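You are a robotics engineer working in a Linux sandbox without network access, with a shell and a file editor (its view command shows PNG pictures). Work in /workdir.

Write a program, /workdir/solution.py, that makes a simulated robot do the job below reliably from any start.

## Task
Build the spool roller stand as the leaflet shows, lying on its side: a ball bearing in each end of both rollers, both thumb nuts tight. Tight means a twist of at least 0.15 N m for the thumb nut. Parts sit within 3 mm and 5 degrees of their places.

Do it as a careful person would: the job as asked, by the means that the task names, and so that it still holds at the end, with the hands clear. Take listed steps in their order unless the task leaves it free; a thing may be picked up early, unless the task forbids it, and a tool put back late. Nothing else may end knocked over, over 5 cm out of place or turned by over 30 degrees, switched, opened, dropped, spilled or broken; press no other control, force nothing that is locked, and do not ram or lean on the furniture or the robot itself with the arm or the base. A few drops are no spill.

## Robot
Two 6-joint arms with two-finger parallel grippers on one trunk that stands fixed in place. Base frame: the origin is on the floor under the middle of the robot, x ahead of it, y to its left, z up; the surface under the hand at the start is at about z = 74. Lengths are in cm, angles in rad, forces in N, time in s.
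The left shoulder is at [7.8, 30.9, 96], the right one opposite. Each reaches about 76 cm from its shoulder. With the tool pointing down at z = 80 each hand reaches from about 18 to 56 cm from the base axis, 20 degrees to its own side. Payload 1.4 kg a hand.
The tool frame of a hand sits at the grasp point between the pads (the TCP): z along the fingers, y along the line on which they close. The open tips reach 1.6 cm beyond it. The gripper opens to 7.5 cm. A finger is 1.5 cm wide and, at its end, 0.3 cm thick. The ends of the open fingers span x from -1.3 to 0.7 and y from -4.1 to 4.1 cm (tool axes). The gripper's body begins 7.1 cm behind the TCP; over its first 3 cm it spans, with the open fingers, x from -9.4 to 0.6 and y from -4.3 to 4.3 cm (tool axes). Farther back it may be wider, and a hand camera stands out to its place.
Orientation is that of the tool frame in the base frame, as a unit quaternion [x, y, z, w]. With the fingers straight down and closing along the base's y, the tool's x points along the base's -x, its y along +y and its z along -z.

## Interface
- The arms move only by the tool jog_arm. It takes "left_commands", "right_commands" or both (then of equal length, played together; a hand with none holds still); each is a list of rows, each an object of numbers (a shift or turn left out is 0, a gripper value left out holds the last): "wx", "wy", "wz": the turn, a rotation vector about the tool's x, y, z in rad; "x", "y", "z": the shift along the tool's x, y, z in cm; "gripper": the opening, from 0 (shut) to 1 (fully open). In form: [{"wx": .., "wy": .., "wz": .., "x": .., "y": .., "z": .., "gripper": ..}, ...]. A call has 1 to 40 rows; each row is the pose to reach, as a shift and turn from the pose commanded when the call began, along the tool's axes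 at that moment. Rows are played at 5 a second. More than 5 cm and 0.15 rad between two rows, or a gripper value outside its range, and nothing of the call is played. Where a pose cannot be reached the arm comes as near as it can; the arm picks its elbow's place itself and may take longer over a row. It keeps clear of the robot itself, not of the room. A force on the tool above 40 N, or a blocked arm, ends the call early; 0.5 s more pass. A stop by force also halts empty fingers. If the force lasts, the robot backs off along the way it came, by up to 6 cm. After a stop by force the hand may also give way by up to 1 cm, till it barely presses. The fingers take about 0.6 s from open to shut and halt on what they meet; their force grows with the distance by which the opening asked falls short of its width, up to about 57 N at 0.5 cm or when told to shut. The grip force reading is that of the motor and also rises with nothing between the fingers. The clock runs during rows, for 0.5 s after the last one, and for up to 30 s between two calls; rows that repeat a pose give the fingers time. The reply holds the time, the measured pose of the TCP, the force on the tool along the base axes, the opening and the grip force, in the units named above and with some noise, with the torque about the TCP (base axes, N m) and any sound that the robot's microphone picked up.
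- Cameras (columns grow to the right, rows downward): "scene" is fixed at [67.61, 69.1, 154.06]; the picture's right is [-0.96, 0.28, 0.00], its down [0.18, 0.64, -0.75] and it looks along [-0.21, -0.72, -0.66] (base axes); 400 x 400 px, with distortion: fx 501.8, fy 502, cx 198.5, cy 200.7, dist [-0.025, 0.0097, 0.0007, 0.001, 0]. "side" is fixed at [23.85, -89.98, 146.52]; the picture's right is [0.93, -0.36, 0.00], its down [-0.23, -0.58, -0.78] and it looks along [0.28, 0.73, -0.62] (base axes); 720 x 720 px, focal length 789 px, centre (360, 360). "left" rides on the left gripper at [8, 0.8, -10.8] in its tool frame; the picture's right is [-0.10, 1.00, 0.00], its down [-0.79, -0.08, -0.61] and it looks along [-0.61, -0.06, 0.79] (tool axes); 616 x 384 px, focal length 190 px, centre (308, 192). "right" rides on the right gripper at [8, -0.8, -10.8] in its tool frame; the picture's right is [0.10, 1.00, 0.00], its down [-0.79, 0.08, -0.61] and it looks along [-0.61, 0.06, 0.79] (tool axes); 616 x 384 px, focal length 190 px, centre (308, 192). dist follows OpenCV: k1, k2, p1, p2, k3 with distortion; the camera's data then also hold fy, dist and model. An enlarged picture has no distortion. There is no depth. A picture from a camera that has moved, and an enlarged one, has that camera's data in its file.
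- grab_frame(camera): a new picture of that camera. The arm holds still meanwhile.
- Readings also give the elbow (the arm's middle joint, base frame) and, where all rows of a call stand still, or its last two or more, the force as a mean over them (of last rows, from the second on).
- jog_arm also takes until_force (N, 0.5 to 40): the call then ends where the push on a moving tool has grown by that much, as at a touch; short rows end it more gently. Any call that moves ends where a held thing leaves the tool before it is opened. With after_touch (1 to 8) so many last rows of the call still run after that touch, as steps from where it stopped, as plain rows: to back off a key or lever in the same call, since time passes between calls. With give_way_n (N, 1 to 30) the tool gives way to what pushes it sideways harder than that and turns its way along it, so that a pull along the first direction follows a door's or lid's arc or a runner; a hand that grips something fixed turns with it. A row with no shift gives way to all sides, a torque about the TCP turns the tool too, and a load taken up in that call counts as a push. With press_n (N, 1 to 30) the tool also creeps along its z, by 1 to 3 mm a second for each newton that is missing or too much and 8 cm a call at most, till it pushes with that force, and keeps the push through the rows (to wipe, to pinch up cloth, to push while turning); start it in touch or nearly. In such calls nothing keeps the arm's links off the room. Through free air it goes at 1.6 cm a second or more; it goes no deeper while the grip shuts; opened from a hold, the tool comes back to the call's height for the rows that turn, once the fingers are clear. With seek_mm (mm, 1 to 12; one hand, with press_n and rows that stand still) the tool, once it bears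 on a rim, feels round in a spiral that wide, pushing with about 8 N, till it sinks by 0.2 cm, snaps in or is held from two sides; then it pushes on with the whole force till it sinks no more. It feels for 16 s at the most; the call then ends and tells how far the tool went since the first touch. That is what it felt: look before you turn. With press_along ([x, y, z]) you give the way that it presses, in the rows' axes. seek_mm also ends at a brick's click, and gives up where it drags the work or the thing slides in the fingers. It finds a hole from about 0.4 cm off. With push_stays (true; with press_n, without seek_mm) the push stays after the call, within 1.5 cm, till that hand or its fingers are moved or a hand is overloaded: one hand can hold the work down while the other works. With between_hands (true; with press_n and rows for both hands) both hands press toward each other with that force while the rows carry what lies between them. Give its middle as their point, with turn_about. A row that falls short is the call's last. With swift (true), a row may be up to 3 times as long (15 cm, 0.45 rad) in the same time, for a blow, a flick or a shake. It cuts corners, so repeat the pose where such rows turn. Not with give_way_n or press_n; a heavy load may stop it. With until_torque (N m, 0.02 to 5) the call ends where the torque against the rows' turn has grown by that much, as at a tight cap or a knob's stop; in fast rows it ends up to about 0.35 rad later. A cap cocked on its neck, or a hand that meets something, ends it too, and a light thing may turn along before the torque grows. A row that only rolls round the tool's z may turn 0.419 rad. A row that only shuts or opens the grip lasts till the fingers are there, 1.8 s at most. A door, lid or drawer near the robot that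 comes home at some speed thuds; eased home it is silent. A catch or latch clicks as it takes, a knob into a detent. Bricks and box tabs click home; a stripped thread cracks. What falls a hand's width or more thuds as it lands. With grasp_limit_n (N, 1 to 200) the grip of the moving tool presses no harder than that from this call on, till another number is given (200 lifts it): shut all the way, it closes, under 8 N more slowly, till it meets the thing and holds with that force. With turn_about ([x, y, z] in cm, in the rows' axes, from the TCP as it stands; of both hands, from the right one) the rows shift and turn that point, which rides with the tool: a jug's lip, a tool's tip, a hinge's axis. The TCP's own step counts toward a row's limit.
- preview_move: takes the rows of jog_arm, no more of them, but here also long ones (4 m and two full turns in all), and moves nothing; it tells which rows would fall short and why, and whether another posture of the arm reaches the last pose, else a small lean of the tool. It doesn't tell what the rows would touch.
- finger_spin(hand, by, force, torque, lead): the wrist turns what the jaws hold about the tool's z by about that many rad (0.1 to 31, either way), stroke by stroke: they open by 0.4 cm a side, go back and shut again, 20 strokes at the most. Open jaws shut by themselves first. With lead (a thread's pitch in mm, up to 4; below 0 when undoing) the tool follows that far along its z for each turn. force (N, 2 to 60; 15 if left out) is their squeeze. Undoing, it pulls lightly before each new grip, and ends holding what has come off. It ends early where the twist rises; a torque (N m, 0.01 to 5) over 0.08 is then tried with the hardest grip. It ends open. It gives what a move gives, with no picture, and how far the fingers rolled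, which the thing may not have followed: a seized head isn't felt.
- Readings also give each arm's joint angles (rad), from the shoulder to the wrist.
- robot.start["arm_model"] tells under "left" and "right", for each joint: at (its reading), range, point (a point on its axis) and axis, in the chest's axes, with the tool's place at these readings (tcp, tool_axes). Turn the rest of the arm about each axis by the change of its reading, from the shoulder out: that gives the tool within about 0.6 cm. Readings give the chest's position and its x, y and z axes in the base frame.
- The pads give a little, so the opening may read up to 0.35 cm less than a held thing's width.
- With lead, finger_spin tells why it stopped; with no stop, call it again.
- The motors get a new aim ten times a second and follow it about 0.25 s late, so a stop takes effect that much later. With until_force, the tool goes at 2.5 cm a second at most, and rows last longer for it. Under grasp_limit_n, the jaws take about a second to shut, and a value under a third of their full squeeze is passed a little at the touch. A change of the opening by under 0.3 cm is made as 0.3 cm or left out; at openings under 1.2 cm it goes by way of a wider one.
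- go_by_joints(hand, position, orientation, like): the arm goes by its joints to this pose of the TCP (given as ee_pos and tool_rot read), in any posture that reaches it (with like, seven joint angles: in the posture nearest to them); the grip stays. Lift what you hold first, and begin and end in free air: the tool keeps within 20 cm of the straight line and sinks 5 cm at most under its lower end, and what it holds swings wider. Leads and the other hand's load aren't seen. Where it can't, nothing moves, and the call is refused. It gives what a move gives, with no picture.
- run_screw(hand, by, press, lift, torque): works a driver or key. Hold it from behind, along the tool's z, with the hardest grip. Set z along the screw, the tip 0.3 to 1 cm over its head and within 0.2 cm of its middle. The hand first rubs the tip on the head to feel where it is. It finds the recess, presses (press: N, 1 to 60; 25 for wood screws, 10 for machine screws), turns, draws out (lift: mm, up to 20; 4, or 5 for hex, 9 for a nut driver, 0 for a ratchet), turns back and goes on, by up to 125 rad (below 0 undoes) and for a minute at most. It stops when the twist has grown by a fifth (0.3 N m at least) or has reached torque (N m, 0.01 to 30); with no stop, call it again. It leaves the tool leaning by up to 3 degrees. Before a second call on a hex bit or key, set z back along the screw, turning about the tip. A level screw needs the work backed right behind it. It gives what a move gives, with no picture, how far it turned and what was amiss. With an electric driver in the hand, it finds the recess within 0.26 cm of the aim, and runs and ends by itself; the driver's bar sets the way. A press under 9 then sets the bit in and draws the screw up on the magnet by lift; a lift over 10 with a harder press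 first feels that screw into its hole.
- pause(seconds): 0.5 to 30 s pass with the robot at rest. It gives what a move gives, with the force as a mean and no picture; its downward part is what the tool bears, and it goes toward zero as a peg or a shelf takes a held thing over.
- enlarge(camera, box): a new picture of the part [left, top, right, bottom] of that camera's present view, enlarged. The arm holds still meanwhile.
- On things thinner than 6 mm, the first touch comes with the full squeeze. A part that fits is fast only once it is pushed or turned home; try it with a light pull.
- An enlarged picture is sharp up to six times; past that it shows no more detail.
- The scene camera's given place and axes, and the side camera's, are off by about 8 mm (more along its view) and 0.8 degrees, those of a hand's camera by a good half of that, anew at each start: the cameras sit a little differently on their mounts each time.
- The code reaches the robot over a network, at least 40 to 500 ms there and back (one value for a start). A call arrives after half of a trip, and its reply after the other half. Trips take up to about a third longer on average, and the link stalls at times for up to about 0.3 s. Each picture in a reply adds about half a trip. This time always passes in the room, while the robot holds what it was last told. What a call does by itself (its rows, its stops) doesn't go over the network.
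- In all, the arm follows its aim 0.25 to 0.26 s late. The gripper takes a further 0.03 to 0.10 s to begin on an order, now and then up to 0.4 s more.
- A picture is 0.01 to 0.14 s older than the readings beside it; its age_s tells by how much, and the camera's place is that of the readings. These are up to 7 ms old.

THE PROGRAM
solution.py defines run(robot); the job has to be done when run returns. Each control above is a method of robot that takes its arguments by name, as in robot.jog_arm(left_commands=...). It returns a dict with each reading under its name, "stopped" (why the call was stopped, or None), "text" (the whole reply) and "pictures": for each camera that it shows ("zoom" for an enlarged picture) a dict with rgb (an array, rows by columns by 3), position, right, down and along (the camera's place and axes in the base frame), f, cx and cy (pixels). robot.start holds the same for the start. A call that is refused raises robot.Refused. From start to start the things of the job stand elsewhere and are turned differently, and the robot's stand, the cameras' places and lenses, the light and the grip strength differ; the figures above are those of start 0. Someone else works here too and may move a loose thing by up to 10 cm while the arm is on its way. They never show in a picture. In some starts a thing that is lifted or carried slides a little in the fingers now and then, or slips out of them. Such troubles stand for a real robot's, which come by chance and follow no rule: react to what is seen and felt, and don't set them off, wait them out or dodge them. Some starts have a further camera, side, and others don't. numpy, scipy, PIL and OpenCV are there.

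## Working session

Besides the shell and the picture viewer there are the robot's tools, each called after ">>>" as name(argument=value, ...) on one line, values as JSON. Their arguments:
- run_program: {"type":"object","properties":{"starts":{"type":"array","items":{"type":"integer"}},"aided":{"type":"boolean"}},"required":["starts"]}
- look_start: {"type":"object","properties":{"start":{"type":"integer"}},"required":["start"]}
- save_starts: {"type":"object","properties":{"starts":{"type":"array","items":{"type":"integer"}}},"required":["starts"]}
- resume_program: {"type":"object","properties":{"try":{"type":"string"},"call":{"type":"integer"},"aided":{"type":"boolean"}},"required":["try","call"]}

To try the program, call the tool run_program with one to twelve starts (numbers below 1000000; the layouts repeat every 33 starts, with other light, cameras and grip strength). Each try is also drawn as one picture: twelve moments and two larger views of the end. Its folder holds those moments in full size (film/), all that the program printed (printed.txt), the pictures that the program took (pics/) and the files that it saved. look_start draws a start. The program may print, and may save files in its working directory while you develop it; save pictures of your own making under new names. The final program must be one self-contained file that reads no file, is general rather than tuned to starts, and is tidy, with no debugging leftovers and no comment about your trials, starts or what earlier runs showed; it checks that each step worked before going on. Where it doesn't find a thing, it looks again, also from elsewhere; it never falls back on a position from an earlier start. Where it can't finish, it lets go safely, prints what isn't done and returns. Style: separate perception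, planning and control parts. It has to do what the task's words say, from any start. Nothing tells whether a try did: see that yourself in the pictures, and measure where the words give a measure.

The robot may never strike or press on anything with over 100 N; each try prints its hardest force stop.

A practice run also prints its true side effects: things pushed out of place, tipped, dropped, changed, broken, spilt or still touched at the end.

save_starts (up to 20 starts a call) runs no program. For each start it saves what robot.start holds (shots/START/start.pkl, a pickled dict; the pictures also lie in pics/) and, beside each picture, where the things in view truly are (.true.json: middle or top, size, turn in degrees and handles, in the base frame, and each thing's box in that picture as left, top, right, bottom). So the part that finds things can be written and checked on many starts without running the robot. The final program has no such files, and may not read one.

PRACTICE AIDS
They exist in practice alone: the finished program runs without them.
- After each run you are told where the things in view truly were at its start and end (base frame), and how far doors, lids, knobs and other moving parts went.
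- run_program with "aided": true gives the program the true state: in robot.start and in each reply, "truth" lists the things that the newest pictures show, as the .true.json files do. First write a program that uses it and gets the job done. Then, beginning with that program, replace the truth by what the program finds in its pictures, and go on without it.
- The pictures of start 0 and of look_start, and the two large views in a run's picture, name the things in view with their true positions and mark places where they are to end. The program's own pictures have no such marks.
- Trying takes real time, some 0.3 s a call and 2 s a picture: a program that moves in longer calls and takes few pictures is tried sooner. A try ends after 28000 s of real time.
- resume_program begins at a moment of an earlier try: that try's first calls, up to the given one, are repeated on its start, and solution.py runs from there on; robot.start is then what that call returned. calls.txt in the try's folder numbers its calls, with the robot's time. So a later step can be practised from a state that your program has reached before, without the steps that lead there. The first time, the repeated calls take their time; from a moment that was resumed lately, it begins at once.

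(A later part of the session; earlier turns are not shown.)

```bash
cd /workdir && wc -l src/*.py && cat src/a_base.py src/b_shapes.py
```

```text
   114 src/a_base.py
   414 src/b_shapes.py
    91 src/b_zchain.py
   259 src/c_vision.py
   196 src/d_belief.py
   248 src/e_eye.py
   423 src/f_plan.py
   113 src/g_arm.py
   135 src/h_cell.py
   155 src/i_scout.py
   291 src/j_fitter.py
   156 src/k_nuts.py
    75 src/l_job.py
  2670 total
"""Builds the spool roller stand with two soft arms that are guided by their hand cameras.

The file has five parts: geometry, perception, planning, control and the job itself.
Lengths are in cm, angles in rad, and poses are 4 x 4 matrices.
"""
import collections
import contextlib
import functools
import itertools
from dataclasses import dataclass, field, replace

import cv2
import numpy as np
from scipy.linalg import block_diag
from scipy.spatial import ConvexHull
from scipy.spatial.transform import Rotation
from scipy.stats import siegelslopes

# ======================================================================================
# Geometry
# ======================================================================================

UP = np.array([0.0, 0.0, 1.0])
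HANDS = ("left", "right")
SIDES = {"left": 1, "right": -1}
OTHER = {"left": "right", "right": "left"}
DEG = np.pi / 180


def unit(v):
    v = np.asarray(v, float)
    return v / np.maximum(np.linalg.norm(v, axis=-1, keepdims=True), 1e-12)


def norm(v):
    return float(np.linalg.norm(v))


def wrap(angle, period=2 * np.pi):
    return (angle + period / 2) % period - period / 2


def rot(vector):
    return cv2.Rodrigues(np.asarray(vector, float))[0]


def rot_z(angle):
    return rot([0.0, 0.0, angle])


def rot_vector(matrix):
    return Rotation.from_matrix(matrix).as_rotvec()


def nearest_rotation(matrix):
    return Rotation.from_matrix(matrix).as_matrix()


def turn_between(a, b):
    """The smallest rotation that takes direction a to direction b."""
    a, b = unit(a), unit(b)
    axis = np.cross(a, b)
    return rot(unit(axis) * np.arctan2(norm(axis), a @ b))


def angle_between(a, b):
    return float(np.arccos(np.clip(unit(a) @ unit(b), -1, 1)))


def pose(position=(0, 0, 0), rotation=None):
    result = np.eye(4)
    result[:3, 3] = position
    if rotation is not None:
        result[:3, :3] = rotation
    return result


def inv(p):
    return pose(-p[:3, :3].T @ p[:3, 3], p[:3, :3].T)


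def apply(p, points):
    return np.asarray(points, float) @ p[:3, :3].T + p[:3, 3]


def shifted(p, shift):
    return pose(p[:3, 3] + shift, p[:3, :3])


def difference(a, b):
    """Shift and turn from pose a to pose b, in the axes of a."""
    step = inv(a) @ b
    return np.r_[step[:3, 3], rot_vector(step[:3, :3])]


def stepped(p, step):
    return p @ pose(step[:3], rot(step[3:]))


def blend(a, b, share):
    return stepped(a, difference(a, b) * share)


def heading(p):
    return float(np.arctan2(p[1, 0], p[0, 0]))


def lean(p):
    return angle_between(p[:3, 2], UP)


def upright(p):
    """The same pose with its z axis turned to the vertical."""
    return pose(p[:3, 3], turn_between(p[:3, 2], UP) @ p[:3, :3])


# ======================================================================================
# Geometry: the shapes of the parts, each with its origin in the middle of its underside
# ======================================================================================

TOP, BOTTOM = (0, 90), (0, -90)


@dataclass
class Edges:
    """Points on edges, with the way the edge runs and the way a colour channel rises across it."""
    points: np.ndarray
    tangents: np.ndarray
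    rising: np.ndarray
    channels: np.ndarray
    weights: np.ndarray
    play: np.ndarray              # how far the edge may show out of place, being soft or on a loose part

    @staticmethod
    def of(points, tangents, rising, channel, weight=1.0):
        count = len(points)
        return Edges(points, np.broadcast_to(tangents, (count, 3)), np.broadcast_to(rising, (count, 3)),
                     np.full(count, CHANNEL_INDEX[channel]), np.full(count, float(weight)), np.zeros(count))

    @staticmethod
    def join(pieces):
        return Edges(*(np.concatenate([getattr(p, name) for p in pieces]) for name in Edges.__annotations__))

    def subset(self, keep):
        return Edges(*(getattr(self, name)[keep] for name in Edges.__annotations__))

    def loosened(self, play, weight=1.0):
        return replace(self, weights=self.weights * weight, play=self.play + play)

    def moved(self, where):
        turn = where[:3, :3].T
        return replace(self, points=apply(where, self.points), tangents=self.tangents @ turn, rising=self.rising @ turn)


@dataclass
class Block:
    """A convex solid: the planes of its faces, and points spread over its skin."""
    normals: np.ndarray
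    offsets: np.ndarray
    skin: np.ndarray

    @staticmethod
    def box(low, high):
        grid = np.array(list(itertools.product(*(spaced(a, b) for a, b in zip(low, high)))))
        skin = grid[np.any(np.isclose(grid, low) | np.isclose(grid, high), axis=1)]
        return Block(np.vstack([np.eye(3), -np.eye(3)]), np.r_[high, -np.asarray(low, float)], skin)

    @staticmethod
    def column(radius, bottom, top, centre=(0, 0), sides=16):
        normals = radial(np.arange(sides) * 2 * np.pi / sides)
        offsets = normals[:, :2] @ centre + radius * np.cos(np.pi / sides)
        skin = np.vstack([circle(radius, z, centre, int(6 + 8 * radius))[0] for z in spaced(bottom, top)])
        return Block(np.vstack([normals, UP, -UP]), np.r_[offsets, top, -bottom], skin)

    @staticmethod
    def hull(corners):
        planes = np.unique(ConvexHull(corners).equations.round(6), axis=0)
        return Block(planes[:, :3], -planes[:, 3], np.array(corners, float))

    def grown(self, margin):
        return Block(self.normals, self.offsets + margin, self.skin)

    def moved(self, where):
        normals = self.normals @ where[:3, :3].T
        return Block(normals, self.offsets + normals @ where[:3, 3], apply(where, self.skin))

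    def distance(self, points):
        """A lower bound of each point's distance, below zero inside."""
        return (points @ self.normals.T - self.offsets).max(-1)

    def blocks(self, eye, points):
        """Whether the solid lies between the eye and each point."""
        room = self.offsets - 0.015 - self.normals @ eye
        rate = (points - eye) @ self.normals.T
        share = room / np.where(np.abs(rate) < 1e-9, 1e-9, rate)
        enter = np.where(rate < 0, share, 0).max(-1)
        leave = np.where(rate >= 0, share, 1).min(-1)
        return enter < leave


def spaced(low, high, spacing=0.7):
    return np.linspace(low, high, 1 + int(np.ceil((high - low) / spacing)))


def radial(angles):
    return np.stack([np.cos(angles), np.sin(angles), np.zeros_like(angles)], -1)


def circle(radius, height, centre=(0, 0), count=48):
    """A level circle as its points and their outward directions."""
    outward = radial((np.arange(count) + 0.5) * 2 * np.pi / count)
    return outward * radius + [centre[0], centre[1], height], outward


def rectangle(half_x, half_y, height, corner=0.1, spacing=0.25):
    """The straight sides of a level rectangle as their points and outward directions."""
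    points, outward = [], []
    for axis, sign in itertools.product((0, 1), (-1, 1)):
        half = (half_x, half_y)
        reach = half[1 - axis] - corner
        side = np.full((max(3, int(2 * reach / spacing)), 3), float(height))
        side[:, axis], side[:, 1 - axis] = sign * half[axis], np.linspace(-reach, reach, len(side))
        points.append(side)
        outward.append(np.tile(sign * np.eye(3)[axis], (len(side), 1)))
    return np.vstack(points), np.vstack(outward)


def facing(eye, points, normals):
    return np.einsum("ni,ni->n", unit(eye - points), np.broadcast_to(normals, points.shape))


def marking(eye, outline, channel, inward=True, weight=1.0, face=UP):
    """An outline on a level face, across which the channel rises inward or outward."""
    points, outward = outline
    edges = Edges.of(points, np.cross(UP, outward), -outward if inward else outward, channel, weight)
    return edges.subset(facing(eye, points, face) > 0.1)


def rim(eye, outline, slopes, channel, sign=1, weight=1.0):
    """Those parts of a rim that stand out against what lies behind.

    slopes tells how many degrees the normals of the rim's two faces point above the level.
    """
    points, outward = outline
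    first, second = (outward * np.cos(s * DEG) + UP * np.sin(s * DEG) for s in slopes)
    edges = Edges.of(points, np.cross(UP, outward), -sign * unit(first + second), channel, weight)
    return edges.subset(facing(eye, points, first) * facing(eye, points, second) < 0)


def flanks(eye, radius, bottom, top, channel, centre=(0, 0), sign=1, weight=1.0, spacing=0.2):
    """The two lines along which an upright cylinder ends for the eye."""
    away = eye[:2] - centre
    bearing, spread = np.arctan2(away[1], away[0]), np.arccos(min(1.0, radius / max(norm(away), 1e-6)))
    heights = np.linspace(bottom, top, max(3, int((top - bottom) / spacing)))
    outward = np.repeat(radial(np.array([bearing - spread, bearing + spread])), len(heights), axis=0)
    points = outward * radius + [centre[0], centre[1], 0] + np.tile(heights, 2)[:, None] * UP
    return Edges.of(points, UP, -sign * outward, channel, weight).subset(np.full(len(points), spread > 0.5))


def box_outline(eye, low, high, channel, skip=None, spacing=0.15):
    """The silhouette of a box, without the edges of the face whose normal is skip."""
    pieces = []
    for axis, signs in itertools.product(range(3), itertools.product((-1, 1), repeat=2)):
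        others = [k for k in range(3) if k != axis]
        normals = [sign * np.eye(3)[k] for k, sign in zip(others, signs)]
        if skip is not None and any(n @ skip > 0.5 for n in normals):
            continue
        points = np.zeros((max(2, int((high[axis] - low[axis]) / spacing)), 3))
        points[:, axis] = np.linspace(low[axis] + 0.12, high[axis] - 0.12, len(points))
        for k, sign in zip(others, signs):
            points[:, k] = high[k] if sign > 0 else low[k]
        edges = Edges.of(points, np.eye(3)[axis], -normals[0] - normals[1], channel)
        pieces.append(edges.subset(facing(eye, points, normals[0]) * facing(eye, points, normals[1]) < 0))
    return Edges.join(pieces)


class Shape:
    """What all parts have: solids, the edges that an eye sees, and the turns that leave them the same."""
    name: str
    height: float
    solids: list
    rests = (0.0,)                # heights above the bench at which it may be found
    symmetry = np.pi              # the smallest turn that changes nothing; 0 for a round part
    play = 0.08                   # how far it may be out of place on the stand
    fit_error = (0.015, 0.002)    # how well its edges can give its place and its attitude
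    depth_error = 0.002           # and its distance from the eye, as a share of it
    evidence = 0.6                # the share of its edges that has to show where it is expected
    inner = np.eye(4)             # the part's pose in these axes

    @property
    def part(self):
        return self

    def edges(self, eye):
        raise NotImplementedError

    def pieces(self, where):
        """The parts that it consists of, each with its pose."""
        return [(self.part, where @ self.inner)]

    def skin(self):
        return np.vstack([solid.skin for solid in self.solids])

    def solids_at(self, where, margin=0.0):
        return [solid.grown(margin).moved(where) for solid in self.solids]

    def against_background(self, eye, edges, solids):
        behind = edges.points + unit(edges.points - eye) * 30
        covered = np.zeros(len(behind), bool)
        for solid in solids:
            covered |= solid.blocks(eye, behind)
        return edges.subset(~covered)


class Plate(Shape):
    """What the two plates have in common."""
    name, height, rests = "plate", 0.8, (0.6,)
    length, width, thickness = 15.0, 5.0, 0.8
    slot = (3.07, 0.87)
    pitch = 5.2                   # from the middle to each axle
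    axles = ((-pitch, 0.0), (pitch, 0.0))
    solids = [Block.box((-7.5, -2.5, 0), (7.5, 2.5, 0.8))]

    def slab_edges(self, eye):
        top, bottom = (rectangle(self.length / 2, self.width / 2, z, 0.6) for z in (self.thickness, 0))
        slot = rectangle(self.slot[0] / 2, self.slot[1] / 2, self.thickness, 0.12, 0.15)
        return [rim(eye, top, TOP, "orange"), rim(eye, bottom, BOTTOM, "orange", weight=0.6),
                marking(eye, slot, "bright", inward=False)]

    def edges(self, eye):
        return Edges.join(self.slab_edges(eye))


class SidePlate(Plate):
    name, rests, play = "side plate", (1.2, 0.0), 0.04
    hole_radius, seat = 0.436, 8.5

    def edges(self, eye):
        holes = [marking(eye, circle(self.hole_radius, self.height, c, 16), "bright", False) for c in self.axles]
        return Edges.join(self.slab_edges(eye) + holes)


class AxlePlate(Plate):
    name, height, rests = "axle plate", 10.15, (0.0,)
    thread, radius, chamfer, flat = 8.6, 0.4, 0.13, 0.305
    solids = Plate.solids + [Block.column(0.38, 0.8, 10.0, c) for c in Plate.axles]

    def tip_edges(self, eye, among_greys=False):
        """The axles' tips, which may be lighter or darker than a grey background."""
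        channel, shoulder = "any" if among_greys else "steel", self.height - self.chamfer
        pieces = []
        for centre in self.axles:
            top = circle(self.flat if among_greys else self.radius - self.chamfer, self.height, centre, 24)
            pieces += [flanks(eye, self.radius, self.thread + 0.3, shoulder - 0.05, channel, centre, spacing=0.12),
                       rim(eye, circle(self.radius, shoulder, centre, 32), (0, 45), channel),
                       marking(eye, top, channel) if among_greys else rim(eye, top, (45, 90), channel)]
        return pieces

    def edges(self, eye):
        return Edges.join(self.slab_edges(eye) + self.tip_edges(eye))


class Bearing(Shape):
    name, height, rests, symmetry, play = "bearing", 0.7, (1.6, 0.0), 0, 0.03
    fit_error, depth_error = (0.03, 0.015), 0.012
    radius = 1.1
    seal = (0.617, 0.933)
    solids = [Block.column(1.1, 0, 0.7)]

    def edges(self, eye):
        return Edges.join([marking(eye, circle(self.seal[1], self.height), "red"),
                           marking(eye, circle(self.seal[0], self.height, count=32), "red", inward=False)])


class Roller(Shape):
    name, height, symmetry = "roller", 7.4, 0
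    fit_error, depth_error, evidence = (0.03, 0.004), 0.005, 0.48
    radius, flange_radius, flange, mouth = 1.5, 1.9, 0.3, 1.2
    solids = [Block.column(1.5, 0, 7.4), Block.column(1.9, 0, 0.3), Block.column(1.9, 7.1, 7.4)]

    def edges(self, eye):
        pieces = [flanks(eye, self.radius, self.flange + 0.2, self.height - self.flange - 0.2, "pale").loosened(0.03),
                  marking(eye, circle(self.mouth, self.height, count=40), "bright", inward=False).loosened(0.07)]
        for bottom in (0, self.height - self.flange):
            for z, face in ((bottom, BOTTOM), (bottom + self.flange, TOP)):
                edges = rim(eye, circle(self.flange_radius, z, count=64), face, "pale")
                pieces.append(self.against_background(eye, edges, self.solids[:1]))
        return Edges.join(pieces)


class Brace(Shape):
    name, height, rests = "cross brace", 9.1, (0.5,)
    fit_error, depth_error = (0.03, 0.006), 0.005
    width, thickness = 4.2, 0.8
    tab_width, tab = 3.0, 0.7
    solids = [Block.box((-2.1, -0.4, 0.7), (2.1, 0.4, 8.4)), Block.box((-1.5, -0.4, 0.1), (1.5, 0.4, 9.0))]

    def edges(self, eye):
        x, y, tab_x = self.width / 2, self.thickness / 2, self.tab_width / 2
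        edges = Edges.join([box_outline(eye, (-x, -y, self.tab), (x, y, self.height - self.tab), "blue"),
                            box_outline(eye, (-tab_x, -y, self.height - self.tab), (tab_x, y, self.height - 0.08),
                                        "blue", skip=-UP)])
        return self.against_background(eye, edges, [solid.grown(-0.05) for solid in self.solids])


class Nut(Shape):
    name, height, symmetry = "thumb nut", 1.4, 0
    fit_error, depth_error = (0.04, 0.02), 0.01
    radius, boss, bore = 1.4, 0.4, 0.43
    start, seat, lead = 10.05, 9.3, 0.125      # heights on the stand at which its thread takes and ends
    solids = [Block.column(1.4, 0.4, 1.4), Block.column(0.7, 0, 0.4)]

    def edges(self, eye):
        return Edges.join([rim(eye, circle(self.radius, self.height, count=64), TOP, "dark"),
                           rim(eye, circle(self.radius, self.boss, count=64), BOTTOM, "dark"),
                           flanks(eye, self.radius + 0.03, self.boss + 0.1, self.height - 0.1, "dark", weight=0.5),
                           marking(eye, circle(self.bore, self.height, count=16), "dark")])


class Fallen(Shape):
    """A part that has tipped over by some degrees toward +x."""

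    def __init__(self, part, degrees, symmetry):
        self.upright, self.name, self.symmetry = part, part.name, symmetry
        self.fit_error, self.depth_error, self.evidence = part.fit_error, part.depth_error, part.evidence
        rotation = rot([0, degrees * DEG, 0]) @ rot_z(np.pi / 2)
        corners = part.skin() @ rotation.T
        low, high = corners.min(0), corners.max(0)
        self.inner = pose(-np.r_[(low + high)[:2] / 2, low[2]], rotation)
        self.height, self.solids = high[2] - low[2], part.solids_at(self.inner)

    @property
    def part(self):
        return self.upright

    def edges(self, eye):
        return self.part.edges(apply(inv(self.inner), eye)).moved(self.inner)


PLATE, SIDE_PLATE, AXLE_PLATE = Plate(), SidePlate(), AxlePlate()
BEARING, ROLLER, BRACE, NUT = Bearing(), Roller(), Brace(), Nut()
LYING_ROLLER, LYING_BRACE = Fallen(ROLLER, 90, np.pi), Fallen(BRACE, 90, np.pi)
NEEDED = {AXLE_PLATE: 1, SIDE_PLATE: 1, BRACE: 1, ROLLER: 2, NUT: 2, BEARING: 4}


class Stand(AxlePlate):
    """The axle plate with the parts that are on it so far, each as its shape and its pose on the plate."""

    def __init__(self, parts=()):
        self.parts = list(parts)
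        self.solids = AXLE_PLATE.solids + [s for shape, seat in self.parts for s in shape.solids_at(seat)]

    def without(self, shape, seat):
        return Stand(part for part in self.parts if part[0] is not shape or norm(part[1][:3, 3] - seat[:3, 3]) > 2)

    def plus(self, shape, seat):
        return Stand(self.without(shape, seat).parts + [(shape, seat)])

    def has(self, shape, seat=None):
        if seat is None:
            return any(part is shape for part, _ in self.parts)
        return len(self.without(shape, seat).parts) < len(self.parts)

    def pieces(self, where):
        return [(AXLE_PLATE, where)] + [(shape, where @ seat) for shape, seat in self.parts]

    def edges(self, eye):
        pieces = self.slab_edges(eye) + self.tip_edges(eye, self.has(ROLLER) and not self.has(SIDE_PLATE))
        for part in self.parts:
            shape, seat = part
            edges = shape.edges(apply(inv(seat), eye)).moved(seat)
            if shape in (ROLLER, BRACE):
                edges = edges.subset(edges.channels != CHANNEL_INDEX["bright"])
                behind = [s for other in self.parts if other is not part and other[0] in (ROLLER, BRACE)
                          for s in other[0].solids_at(other[1], 0.15)]
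                edges = self.against_background(eye, edges, behind)
            if shape is SIDE_PLATE:
                edges = edges.subset(edges.channels == CHANNEL_INDEX["orange"])
            pieces.append(edges.loosened(shape.play, (0.014 / shape.play) ** 2))
        return Edges.join(pieces)


class FingerOutline(Shape):
    """The fingers as their own camera sees them, dark against the bench; the origin is the TCP."""
    solids = []
    lines = (((0.51, 0.06, 1.45), (0.56, 0.16, 1.45), (0, 0, 1), 3),          # from, to, way out, points
             ((0.54, 0.35, 1.06), (0.55, 0.77, -1.32), (0, 1, 0), 20),
             ((0.59, 1.01, -1.95), (0.61, 1.73, -3.7), (0, 1, 0), 16),
             ((0.32, 0.0, 1.47), (-0.38, 0.0, 1.47), (0, -1, 0), 6),
             ((-0.96, 0.0, 1.12), (-2.85, 0.0, -1.47), (0, -1, 0), 16))

    def __init__(self, opening):
        self.opening = opening

    def edges(self, eye):
        pieces = []
        for side, (first, last, way_out, count) in itertools.product((-1, 1), self.lines):
            if way_out[1] < 0 and side * eye[1] > self.opening / 2 - 0.3:
                continue
            mirror = np.array([1, side, 1])
            points = (np.linspace(first, last, count) + [0, self.opening / 2, 0]) * mirror
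            pieces.append(Edges.of(points, unit(points[-1] - points[0]), way_out * mirror, "bright",
                                   3 if way_out[2] else 1))
        return Edges.join(pieces)


FINGERTIPS = np.array([0.0, 0.0, 1.2])
FINGER_SECTIONS = ((1.6, -0.7, 0.6, 0.3), (-1.5, -3.2, 0.7, 0.8), (-4.7, -8.5, 0.7, 2.2), (-7.1, -9.5, 0.7, 2.8))
GRIPPER_BODY = Block.box((-9.4, -4.6, -14), (0.7, 4.6, -6.8))
HAND_CAMERA = Block.box((0, -2.8, -14), (10.5, 2.8, -8.8))
WRIST = Block.box((-16, -4.5, -28), (0, 4.5, -13))
ROBOT_BODY = Block.hull(list(itertools.product((-30, 15), (-45, 45), (0, 83.5))))      # the arms keep these balls out of it
HAND_BALLS = np.array([(x, side * y, z) for x, y, z in ((-7.8, 3.4, -5.7), (10.4, 1.5, -10.7), (-1, 3.9, -3.7)) for side in (-1, 1)])
HAND_RADII = np.repeat([4.1, 1.5, 3.9], 2)


def finger_corners(section, side):
    z, back, front, thickness = section
    return [(x, side * y, z) for x in (back, front) for y in (0, thickness)]


FINGERS = {side: [Block.hull(finger_corners(a, side) + finger_corners(b, side))
                  for a, b in itertools.pairwise(FINGER_SECTIONS)] for side in (-1, 1)}


def gripper_solids(opening):
    """The fingers and their body, in the tool's axes."""
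    return [solid.moved(pose((0, side * opening / 2, 0))) for side in (-1, 1) for solid in FINGERS[side]] + [GRIPPER_BODY]
```

```bash
cd /workdir && cat src/d_belief.py src/e_eye.py
```

```text
# ======================================================================================
# Perception: where the hands and the things truly are
# ======================================================================================

BENCH = 74.0


@dataclass(eq=False)
class Thing:
    """A part that stands or lies somewhere."""
    shape: Shape
    pose: np.ndarray

    @property
    def place(self):
        return self.pose[:3, 3]


@dataclass
class Load:
    """A part in the fingers, with its pose in the tool's axes."""
    shape: Shape
    pose: np.ndarray
    width: float


def carried(lever, axes):
    """Maps a shift and turn at one point, in base axes, to those at a point lever away, in the given axes."""
    return np.block([[axes.T, -axes.T @ skew(lever)], [np.zeros((3, 3)), axes.T]])


class Belief:
    """A Kalman filter over the errors of both arms' readings and the poses of the things on the bench."""

    ARM_DOUBT = np.array([[0.03, 0.03, 0.03, 0.045, 0.045, 0.055],      # the zero of each joint
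                          [0.0, 0.02, 0.02, 0.03, 0.03, 0.03],          # how it sags under the hand's weight
                          [0.003, 0.003, 0.003, 0.004, 0.004, 0.004],   # its error in the present posture alone
                          [0.7, 0.7, 0.7, 0.012, 0.014, 0.002],         # shift and turn of the shoulder
                          [0.15, 0.15, 0.15, 0.008, 0.008, 0.008]])     # and of the fingers on the wrist
    JOINT_NOISE = np.array([0.0015, 0.001, 0.001, 0.0015, 0.0015, 0.0015])
    HAND_WEIGHT_AT, CAMERA_AT = np.array([-4.5, 0.0, -14.0]), np.array([8.0, 0.0, -10.8])

    def __init__(self, start):
        self.chains = {hand: Chain(start, hand) for hand in HANDS}
        self.joints = {hand: chain.home.copy() for hand, chain in self.chains.items()}
        self.errors = {hand: np.zeros_like(self.ARM_DOUBT) for hand in HANDS}
        self.openings = {hand: float(start[hand + "_width"]) for hand in HANDS}
        self.loads = dict.fromkeys(HANDS)
        self.things = []
        self.last_seen = dict.fromkeys(NEEDED, np.array([45.0, 0.0, BENCH]))
        self.slots = {}
        self.covariance = np.zeros((0, 0))
        for hand in HANDS:
            self.open_slot(hand, self.ARM_DOUBT.ravel())

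    def open_slot(self, key, deviations):
        size = len(self.covariance)
        self.slots[key] = np.arange(size, size + len(deviations))
        self.covariance = block_diag(self.covariance, doubt_of(deviations))

    # ---- the arms

    def levers(self, tool, motion):
        arm = tool[..., :3, :3] @ self.HAND_WEIGHT_AT
        return (motion[..., 4, :] * arm[..., :1] - motion[..., 3, :] * arm[..., 1:2] - motion[..., 2, :]) / 40

    def ends(self, hand):
        """The corrections that stand before and behind the arm's chain."""
        shoulder = pose(self.chains[hand].shoulder)
        return stepped(shoulder, self.errors[hand][3]) @ inv(shoulder), stepped(np.eye(4), self.errors[hand][4])

    def bend(self, hand, joints):
        zero, sag, local = self.errors[hand][:3]
        return zero + local + sag * self.levers(*self.chains[hand].motion(joints))

    def tool(self, hand, joints=None):
        """The tool's true pose at these readings of the joints, or at the present ones."""
        joints = self.joints[hand] if joints is None else joints
        before, behind = self.ends(hand)
        return before @ self.chains[hand].forward(joints + self.bend(hand, joints)) @ behind

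    def joints_for(self, hand, targets):
        """The readings at which the tool truly has these poses, and the room that they leave to the limits.

        The wrist's stop goes by where the tool truly is, which may be a little farther out than is believed.
        """
        chain, (before, behind) = self.chains[hand], self.ends(hand)
        bent, reached = chain.inverse(inv(before) @ targets @ inv(behind))
        joints = bent - self.bend(hand, bent - self.bend(hand, bent))
        farther = poses(targets[..., :3, 3] + radial(chain.bearing(targets[..., :3, 3])), targets[..., :3, :3])
        wrist = chain.inverse(farther, bent.reshape(-1, 6), 2)[0][..., 3]
        return joints, np.where(reached, np.minimum(chain.room(joints), chain.WRIST_STOP - wrist), -1.0)

    def arm_moved(self, hand, joints):
        local = self.slots[hand][12:18]
        keep = np.exp(-norm(joints - self.joints[hand]) / 0.6)
        self.joints[hand] = joints
        self.errors[hand][2] *= keep
        self.covariance[local] *= keep
        self.covariance[:, local] *= keep
        self.covariance[local, local] += (1 - keep ** 2) * self.ARM_DOUBT[2] ** 2 + self.JOINT_NOISE ** 2

    def arm_pushed(self, hand):
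        """A load bends the arm in ways that its readings do not show."""
        local = self.slots[hand][12:18]
        self.covariance[local, local] += self.ARM_DOUBT[2] ** 2

    # ---- the things

    def add(self, shape, where, shift, turn, rise=0.02):
        thing = Thing(shape, where)
        self.things.append(thing)
        self.open_slot(thing, np.zeros(6))
        self.put(thing, where, shift, turn, rise)
        return thing

    def put(self, thing, where, shift, turn, rise=0.02):
        """Forgets where the thing was, and takes it to be about here."""
        slot = self.slots[thing]
        thing.pose = where
        self.covariance[slot] = self.covariance[:, slot] = 0
        self.covariance[slot, slot] = np.square([shift, shift, rise, 0.002, 0.002, turn if thing.shape.symmetry else 1e-4])

    def remove(self, thing):
        self.things.remove(thing)
        gone = self.slots.pop(thing)
        self.covariance = np.delete(np.delete(self.covariance, gone, 0), gone, 1)
        self.slots = {key: slot - len(gone) * (slot > gone[0]) for key, slot in self.slots.items()}

    def lose(self, shape, where):
        """Notes where to look first for what has gone from this pose."""
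        self.last_seen.update((part, place[:3, 3]) for part, place in shape.pieces(where))

    def loosen(self, thing, shift, turn):
        """The thing may have been moved by about so much."""
        level = self.slots[thing][[0, 1, 5]]
        self.covariance[level, level] += np.square([shift, shift, turn if thing.shape.symmetry else 0])

    def all(self, shape):
        return [thing for thing in self.things if thing.shape.part is shape]

    def pieces(self):
        """All parts on the bench and on the stand, each with its pose."""
        return [piece for thing in self.things for piece in thing.shape.pieces(thing.pose)]

    def lacking(self, shape):
        """How many parts of this shape are neither on the bench, nor on the stand, nor in a hand."""
        held = [piece for load in self.loads.values() if load for piece in load.shape.pieces(load.pose)]
        return NEEDED[shape] - sum(part is shape for part, _ in self.pieces() + held)

    def holder_of(self, kind):
        return next((hand for hand, load in self.loads.items() if load and isinstance(load.shape, kind)), None)

    @property
    def stand(self):
        return next((thing for thing in self.things if isinstance(thing.shape, AxlePlate)), None)

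    def expectation(self, hand, thing):
        """How each unknown moves the thing as this hand's camera sees it, and how far that may be off in all."""
        tool, motion = self.chains[hand].motion(self.joints[hand] + self.bend(hand, self.joints[hand]))
        at_tool = np.hstack([motion, motion * self.levers(tool, motion), motion,
                             carried(tool[:3, 3] - self.chains[hand].shoulder, np.eye(3)),
                             block_diag(tool[:3, :3], tool[:3, :3])])
        slopes = np.zeros((6, len(self.covariance)))
        slopes[:, self.slots[hand]] = -carried(thing.place - tool[:3, 3], thing.pose[:3, :3]) @ at_tool
        slopes[:, self.slots[thing]] = np.eye(6)
        depth = apply(inv(thing.pose) @ tool, self.CAMERA_AT) * thing.shape.depth_error
        noise = doubt_of(np.repeat(thing.shape.fit_error, 3)) + block_diag(np.outer(depth, depth), np.zeros((3, 3)))
        return slopes, slopes @ self.covariance @ slopes.T + noise

    def correct(self, hand, thing, fit):
        """Takes in a fit that began from the expectation; refuses one that is too unlikely."""
        slopes, doubt = self.expectation(hand, thing)
        step = difference(thing.pose, fit.pose)
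        if step @ np.linalg.solve(doubt, step) > 45:
            return False
        self.update(slopes, doubt, step, fit.spread)
        return True

    def rest_at(self, thing, height):
        """The thing is now known to rest this high above the bench."""
        slopes = np.eye(len(self.covariance))[self.slots[thing][2:3]]
        noise = doubt_of(0.02)
        self.update(slopes, slopes @ self.covariance @ slopes.T + noise, np.array([BENCH + height - thing.place[2]]), 0)

    def update(self, slopes, doubt, step, spread):
        gain = np.linalg.solve(doubt, slopes @ self.covariance).T
        change = gain @ step
        self.covariance -= gain @ (doubt - spread) @ gain.T
        self.covariance = (self.covariance + self.covariance.T) / 2
        for each in HANDS:
            self.errors[each] += change[self.slots[each]].reshape(self.ARM_DOUBT.shape)
        for each in self.things:
            each.pose = stepped(each.pose, change[self.slots[each]])


# ======================================================================================
# Perception: colours, the bare bench, and the hand cameras
# ======================================================================================

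def colour_masks(picture):
    red, green, blue = np.moveaxis(cv2.GaussianBlur(picture.rgb, (0, 0), 0.6), -1, 0) + 1e-3
    green, blue = green / red, blue / red
    seal = ((green < 0.76) & (blue > 0.42 + 0.4 * (green - 0.7)) & (blue > 0.1 + 0.6 * green) & (red > 0.35)).astype(np.uint8)
    return {"wood": (green > 0.62) & (green < 0.8) & (blue > 0.26) & (blue < 0.5) & (red > 0.3),
            "orange": (green < 0.59) & (blue < 0.23) & (red > 0.5),
            "red": cv2.dilate(seal, np.ones((3, 3), np.uint8)) > 0,
            "blue": (blue > 1.4) & (blue * red > 0.2),
            "pale": (blue > 0.52) & (blue < 1.1) & (red > 0.55),
            "dark": (red < 0.45) & (blue > 0.42) & (blue < 1.3)}


def along_axis(bottom, top, aside=0.0):
    return np.linspace(bottom, top, 6)[:, None] * UP + [0, aside, 0]


@dataclass
class Look:
    """How a part shows in a wide picture; the points of all but long parts are laid out for an eye at +x."""
    colour: str
    core: np.ndarray              # points that have the colour
    beside: np.ndarray            # points that mostly have not
    ground: np.ndarray            # points on the bench around it
    bare: float                   # the share of them that has to be wood
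    spread: float
    long: bool = False            # whether the points are laid out in the part's own axes


LOOKS = {
    PLATE: Look("orange", rectangle(6.6, 1.7, 0.8, 0.1, 1.0)[0], rectangle(8.5, 3.7, 0.4, 0.1, 1.0)[0],
                rectangle(9.5, 5.0, 0, 0.1, 2.0)[0], 0.45, 7.5, True),
    BRACE: Look("blue", along_axis(1.5, 8.5), circle(4.5, 5.0, count=12)[0], circle(6.5, 0, count=16)[0], 0.3, 3.5),
    ROLLER: Look("pale", np.vstack([along_axis(0.5, 6, -0.9), along_axis(0.5, 6, 0.9), circle(1.6, 7.4, count=6)[0]]),
                 np.vstack([along_axis(0.5, 7.4, -2.7), along_axis(0.5, 7.4, 2.7), [(2.9, 0, 0), (-3.2, 0, 7.4)] * 2]),
                 circle(3.0, 0, count=16)[0], 0.4, 2.0),
    NUT: Look("dark", circle(0.9, 0.9, count=8)[0], circle(2.4, 0.6, count=12)[0], circle(2.8, 0, count=16)[0], 0.55, 1.5),
    BEARING: Look("red", circle(0.78, 0.7, count=10)[0], circle(1.7, 0.7, count=10)[0], circle(5.0, 0, count=16)[0], 0.3, 1.5),
    LYING_BRACE: Look("blue", rectangle(3.4, 1.5, 0.8, 0.1, 0.8)[0], rectangle(5.4, 3.1, 0.4, 0.1, 1.0)[0],
                      rectangle(6.0, 4.0, 0, 0.1, 2.0)[0], 0.3, 4.0, True),
    LYING_ROLLER: Look("pale", rectangle(3.0, 0.8, 1.9, 0.1, 0.8)[0], rectangle(5.2, 3.0, 1.9, 0.1, 1.0)[0],
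                       rectangle(6.0, 4.0, 0, 0.1, 2.0)[0], 0.3, 3.0, True),
}
BENCH_X, BENCH_Y = np.arange(12, 88, 0.25), np.arange(-80, 80, 0.25)


def bench_grid(stride=1):
    x, y = np.meshgrid(BENCH_X[::stride], BENCH_Y[::stride], indexing="ij")
    return np.stack([x, y, np.full_like(x, BENCH)], -1)


def mask_at(picture, mask, points):
    column, row = np.moveaxis(np.clip(np.round(picture.project(points)).astype(int), 0, picture.size - 1), -1, 0)
    return mask[row, column]


def coloured_share(picture, mask, points):
    """For each row of points: the share of the visible ones that have the colour, and the share that is visible."""
    seen = picture.sees(points.reshape(-1, 3)).reshape(points.shape[:-1])
    return (mask_at(picture, mask, points) & seen).sum(-1) / np.maximum(seen.sum(-1), 1), seen.mean(-1)


def sightings(picture, masks, shape, rest):
    """Rough poses at which the colours of the picture suggest this part, the likeliest first."""
    look = LOOKS[shape]
    mask = masks[look.colour]
    cells = bench_grid(1 if look.spread < 2 else 2).reshape(-1, 3) + rest * UP
    away = picture.pose[:3, 3] - cells
    cells = cells[(np.linalg.norm(away, axis=1) < 52) & (unit(away)[:, 2] > 0.5)]
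    probes = cells[:, None] + (circle(0.9, look.core[0, 2], count=4)[0] if look.long else look.core[::3])
    cells = cells[mask_at(picture, mask, probes).mean(1) > 0.6]
    cells = cells[picture.sees(cells + look.core.mean(0))]
    away = picture.pose[:3, 3] - cells
    found = []
    for yaws in np.arange(0, np.pi, 10 * DEG)[:, None] if look.long else [np.arctan2(away[:, 1], away[:, 0])]:
        if not len(cells):
            break
        turns = Rotation.from_rotvec(np.broadcast_to(yaws, len(cells))[:, None] * UP).as_matrix()
        inside, visible = coloured_share(picture, mask, cells[:, None] + look.core @ np.swapaxes(turns, 1, 2))
        likely = (inside > 0.75) & (visible > 0.55)
        places, turns = cells[likely], turns[likely]
        outside, _ = coloured_share(picture, mask, places[:, None] + look.beside @ np.swapaxes(turns, 1, 2))
        wood, _ = coloured_share(picture, masks["wood"], places[:, None] + look.ground @ np.swapaxes(turns, 1, 2) - rest * UP)
        scores = inside[likely] - outside + 0.2 * visible[likely]
        keep = (scores > 0.75) & (outside < 0.35) & (wood > look.bare)
        found += zip(scores[keep], poses(places[keep], turns[keep]))
    kept = []
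    for _, where in sorted(found, key=lambda entry: -entry[0]):
        if all(norm(where[:3, 3] - other[:3, 3]) > 1.5 * look.spread for other in kept):
            kept.append(where)
    return kept


def stand_sightings(picture, stand):
    """Rough poses of the stand: its side plate shows whole, but the other parts hide some of its axle plate."""
    masks = colour_masks(picture)
    if stand.has(SIDE_PLATE):
        return [shifted(where, -UP * SidePlate.seat) for where in sightings(picture, masks, PLATE, SidePlate.seat)]
    near = cv2.dilate(masks["orange"].astype(np.uint8), np.ones((35, 35), np.uint8)) > 0
    masks["orange"] |= near & (masks["pale"] | masks["blue"])
    return sightings(picture, masks, PLATE, 0.0)


class BenchMap:
    """Where the bench has been seen bare, on a grid of half centimetres."""
    SPACING = 0.5

    def __init__(self):
        self.cells = bench_grid(2)
        self.bare = np.zeros(self.cells.shape[:2], bool)
        self.inland = np.zeros(self.cells.shape[:2])          # how far each cell lies behind the near edge

    def draw(self, pictures):
        cells = self.cells.reshape(-1, 3)
        for picture in pictures:
            steep = unit(picture.pose[:3, 3] - cells)[:, 2] > 0.4
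            wood = cv2.erode(colour_masks(picture)["wood"].astype(np.uint8), np.ones((2, 2), np.uint8)) > 0
            self.bare |= (steep & mask_at(picture, wood, cells) & picture.sees(cells)).reshape(self.bare.shape)
        x, y = self.cells[..., 0], self.cells[..., 1]
        stretches = self.distances(self.bare) > 1.2
        columns = stretches.any(0) & (np.abs(y[0]) < 50)
        slope, offset = siegelslopes(x[stretches.argmax(0), 0][columns] - 1.2, y[0, columns])
        self.inland = x - offset - slope * y
        self.bare &= self.inland > 0

    def index(self, points):
        steps = np.round((np.asarray(points)[..., :2] - self.cells[0, 0, :2]) / self.SPACING).astype(int)
        return tuple(np.moveaxis(np.clip(steps, 0, np.array(self.bare.shape) - 1), -1, 0))

    def distances(self, mask):
        """For each cell, how far it is to the nearest one outside the mask."""
        return cv2.distanceTransform(mask.astype(np.uint8), cv2.DIST_L2, 5) * self.SPACING

    def beneath(self, shape, where, margin):
        """The cells that a part covers."""
        local = apply(inv(where), self.cells)[..., :2]
        return np.all(np.abs(local) < np.abs(shape.skin()).max(0)[:2] + margin, axis=-1)

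    def clutter(self):
        """Points on top of whatever covers the bench: low if it is narrow, and rising if it is wide."""
        depth = self.distances(~self.bare)
        covered = ((self.inland > 2) & (np.cumsum(self.bare, axis=0) > 0) & (depth > 0.6))[::2, ::2]
        heights = np.where(depth < 3.5, 2.3, np.minimum(1.8 * depth + 1, 28))[::2, ::2]
        return self.cells[::2, ::2][covered] + heights[covered][:, None] * UP


def tool_reading(reply, hand):
    return pose(reply[hand + "_ee_pos"], Rotation.from_quat(reply[hand + "_tool_rot"]).as_matrix())


class Eye:
    """The camera of one hand; what it sees goes into the belief."""

    def __init__(self, robot, hand, belief):
        self.robot, self.hand, self.belief = robot, hand, belief
        first = robot.start["pictures"][hand]
        self.gains = colour_gains(first["rgb"])
        self.frame = Picture(first, self.gains)
        self.mount = inv(tool_reading(robot.start, hand)) @ self.frame.pose

    def aim(self, picture, tool=None):
        """Gives a picture the camera's pose and the gripper that hides a part of it."""
        tool = self.belief.tool(self.hand) if tool is None else tool
        picture.pose = tool @ self.mount
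        picture.blockers = [s.grown(0.2).moved(tool) for s in gripper_solids(self.belief.openings[self.hand])]
        return picture

    def snap(self, points=None, margin=1.0):
        """A new picture, enlarged as far as it still holds these points with a margin."""
        if points is None:
            return self.aim(Picture(self.robot.grab_frame(camera=self.hand)["pictures"][self.hand], self.gains))
        frame = self.aim(self.frame)
        pixels = np.clip(frame.project(points), 0, frame.size)
        border = margin * frame.f / norm(points.mean(0) - frame.pose[:3, 3])
        low, high = pixels.min(0) - border, pixels.max(0) + border
        half = frame.size / 2 * np.clip(((high - low) / frame.size).max(), 1 / 6, 0.98)
        middle = np.clip((low + high) / 2, half, frame.size - half)
        box = [float(edge) for edge in np.r_[middle - half, middle + half]]
        return self.aim(Picture(self.robot.enlarge(camera=self.hand, box=box)["pictures"]["zoom"], self.gains))

    def calibrate(self):
        """Finds how the camera truly sits on the hand; the bench has to be behind the fingers."""
        opening = self.belief.openings[self.hand]
        tips = np.array([(0, side * (opening / 2 + 1), z) for side in (-1, 1) for z in (1.6, -3.5)])
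        mount = locate_camera(self.snap(apply(self.belief.tool(self.hand), tips), 1.5), self.mount, opening)
        if mount is not None:
            self.mount = mount
        return mount is not None

    def blockers(self, without=None, with_load=True, tool=None):
        """The solids that may hide a thing: the other things, the other hand, and what the hands hold."""
        other = OTHER[self.hand]
        tools = {self.hand: self.belief.tool(self.hand) if tool is None else tool, other: self.belief.tool(other)}
        solids = [s for t in self.belief.things if t is not without for s in t.shape.solids_at(t.pose, 0.15)]
        solids += [s.grown(0.4).moved(tools[other]) for s in gripper_solids(self.belief.openings[other])]
        for hand, load in self.belief.loads.items():
            if load and (with_load or hand == other):
                solids += load.shape.solids_at(tools[hand] @ load.pose, 0.25)
        return solids

    def share_in_view(self, thing, tool=None):
        """How much of the thing's outline neither the picture's border nor anything else cuts off."""
        frame = self.aim(self.frame, tool)
        edges = thing.shape.edges(apply(inv(thing.pose), frame.pose[:3, 3]))
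        seen = frame.sees(apply(thing.pose, edges.points), self.blockers(thing, tool=tool))
        return float(seen @ edges.weights / max(edges.weights.sum(), 1e-9))

    def close_up(self, thing):
        _, doubt = self.belief.expectation(self.hand, thing)
        return self.snap(apply(thing.pose, thing.shape.skin()), 0.6 + min(2.5 * np.sqrt(np.diag(doubt)[:3].max()), 4))

    def examine(self, thing, pictures):
        """Fits the thing in these pictures, leaving the belief as it is."""
        pictures = [self.aim(picture) for picture in pictures]
        _, doubt = self.belief.expectation(self.hand, thing)
        return find_shape(thing.shape, pictures, thing.pose, doubt, self.blockers(thing))

    def locate(self, thing, pictures=None):
        """Looks at the thing and corrects the belief; tells whether it was there."""
        fit = self.examine(thing, pictures or [self.close_up(thing)])
        return fit.good(thing.shape.evidence) and self.belief.correct(self.hand, thing, fit)

    def part_on_stand(self, shape, seat, picture):
        """Where a part truly is on the stand, as a step from its seat; None if it is not about there."""
        stand = self.belief.stand
        blockers = self.blockers(stand) + stand.shape.without(shape, seat).solids_at(stand.pose, -0.05)
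        doubt = doubt_of(shape.play, shape.play, 0.15, 0.02, 0.02, 0.02 if shape.symmetry else 1e-4)
        fit = fit_shape(shape, [self.aim(picture)], stand.pose @ seat, doubt, 0.4, blockers)
        return difference(stand.pose @ seat, fit.pose) if fit.good(shape.evidence - 0.05, 15) else None

    def locate_load(self, doubt, picture=None):
        """Measures how the part sits in the fingers; doubt is given in the tool's axes."""
        load, tool = self.belief.loads[self.hand], self.belief.tool(self.hand)
        picture = self.aim(picture or self.snap(apply(tool @ load.pose, load.shape.skin()), 1.2))
        to_part = carried(load.pose[:3, 3] - FINGERTIPS, load.pose[:3, :3])
        doubt = to_part @ doubt @ to_part.T
        if not load.shape.symmetry:
            doubt[5], doubt[:, 5], doubt[5, 5] = 0, 0, 1e-8
        fit = find_shape(load.shape, [picture], tool @ load.pose, doubt, self.blockers(with_load=False))
        if not fit.good(load.shape.evidence):
            return False
        load.pose = inv(tool) @ fit.pose
        return True
```

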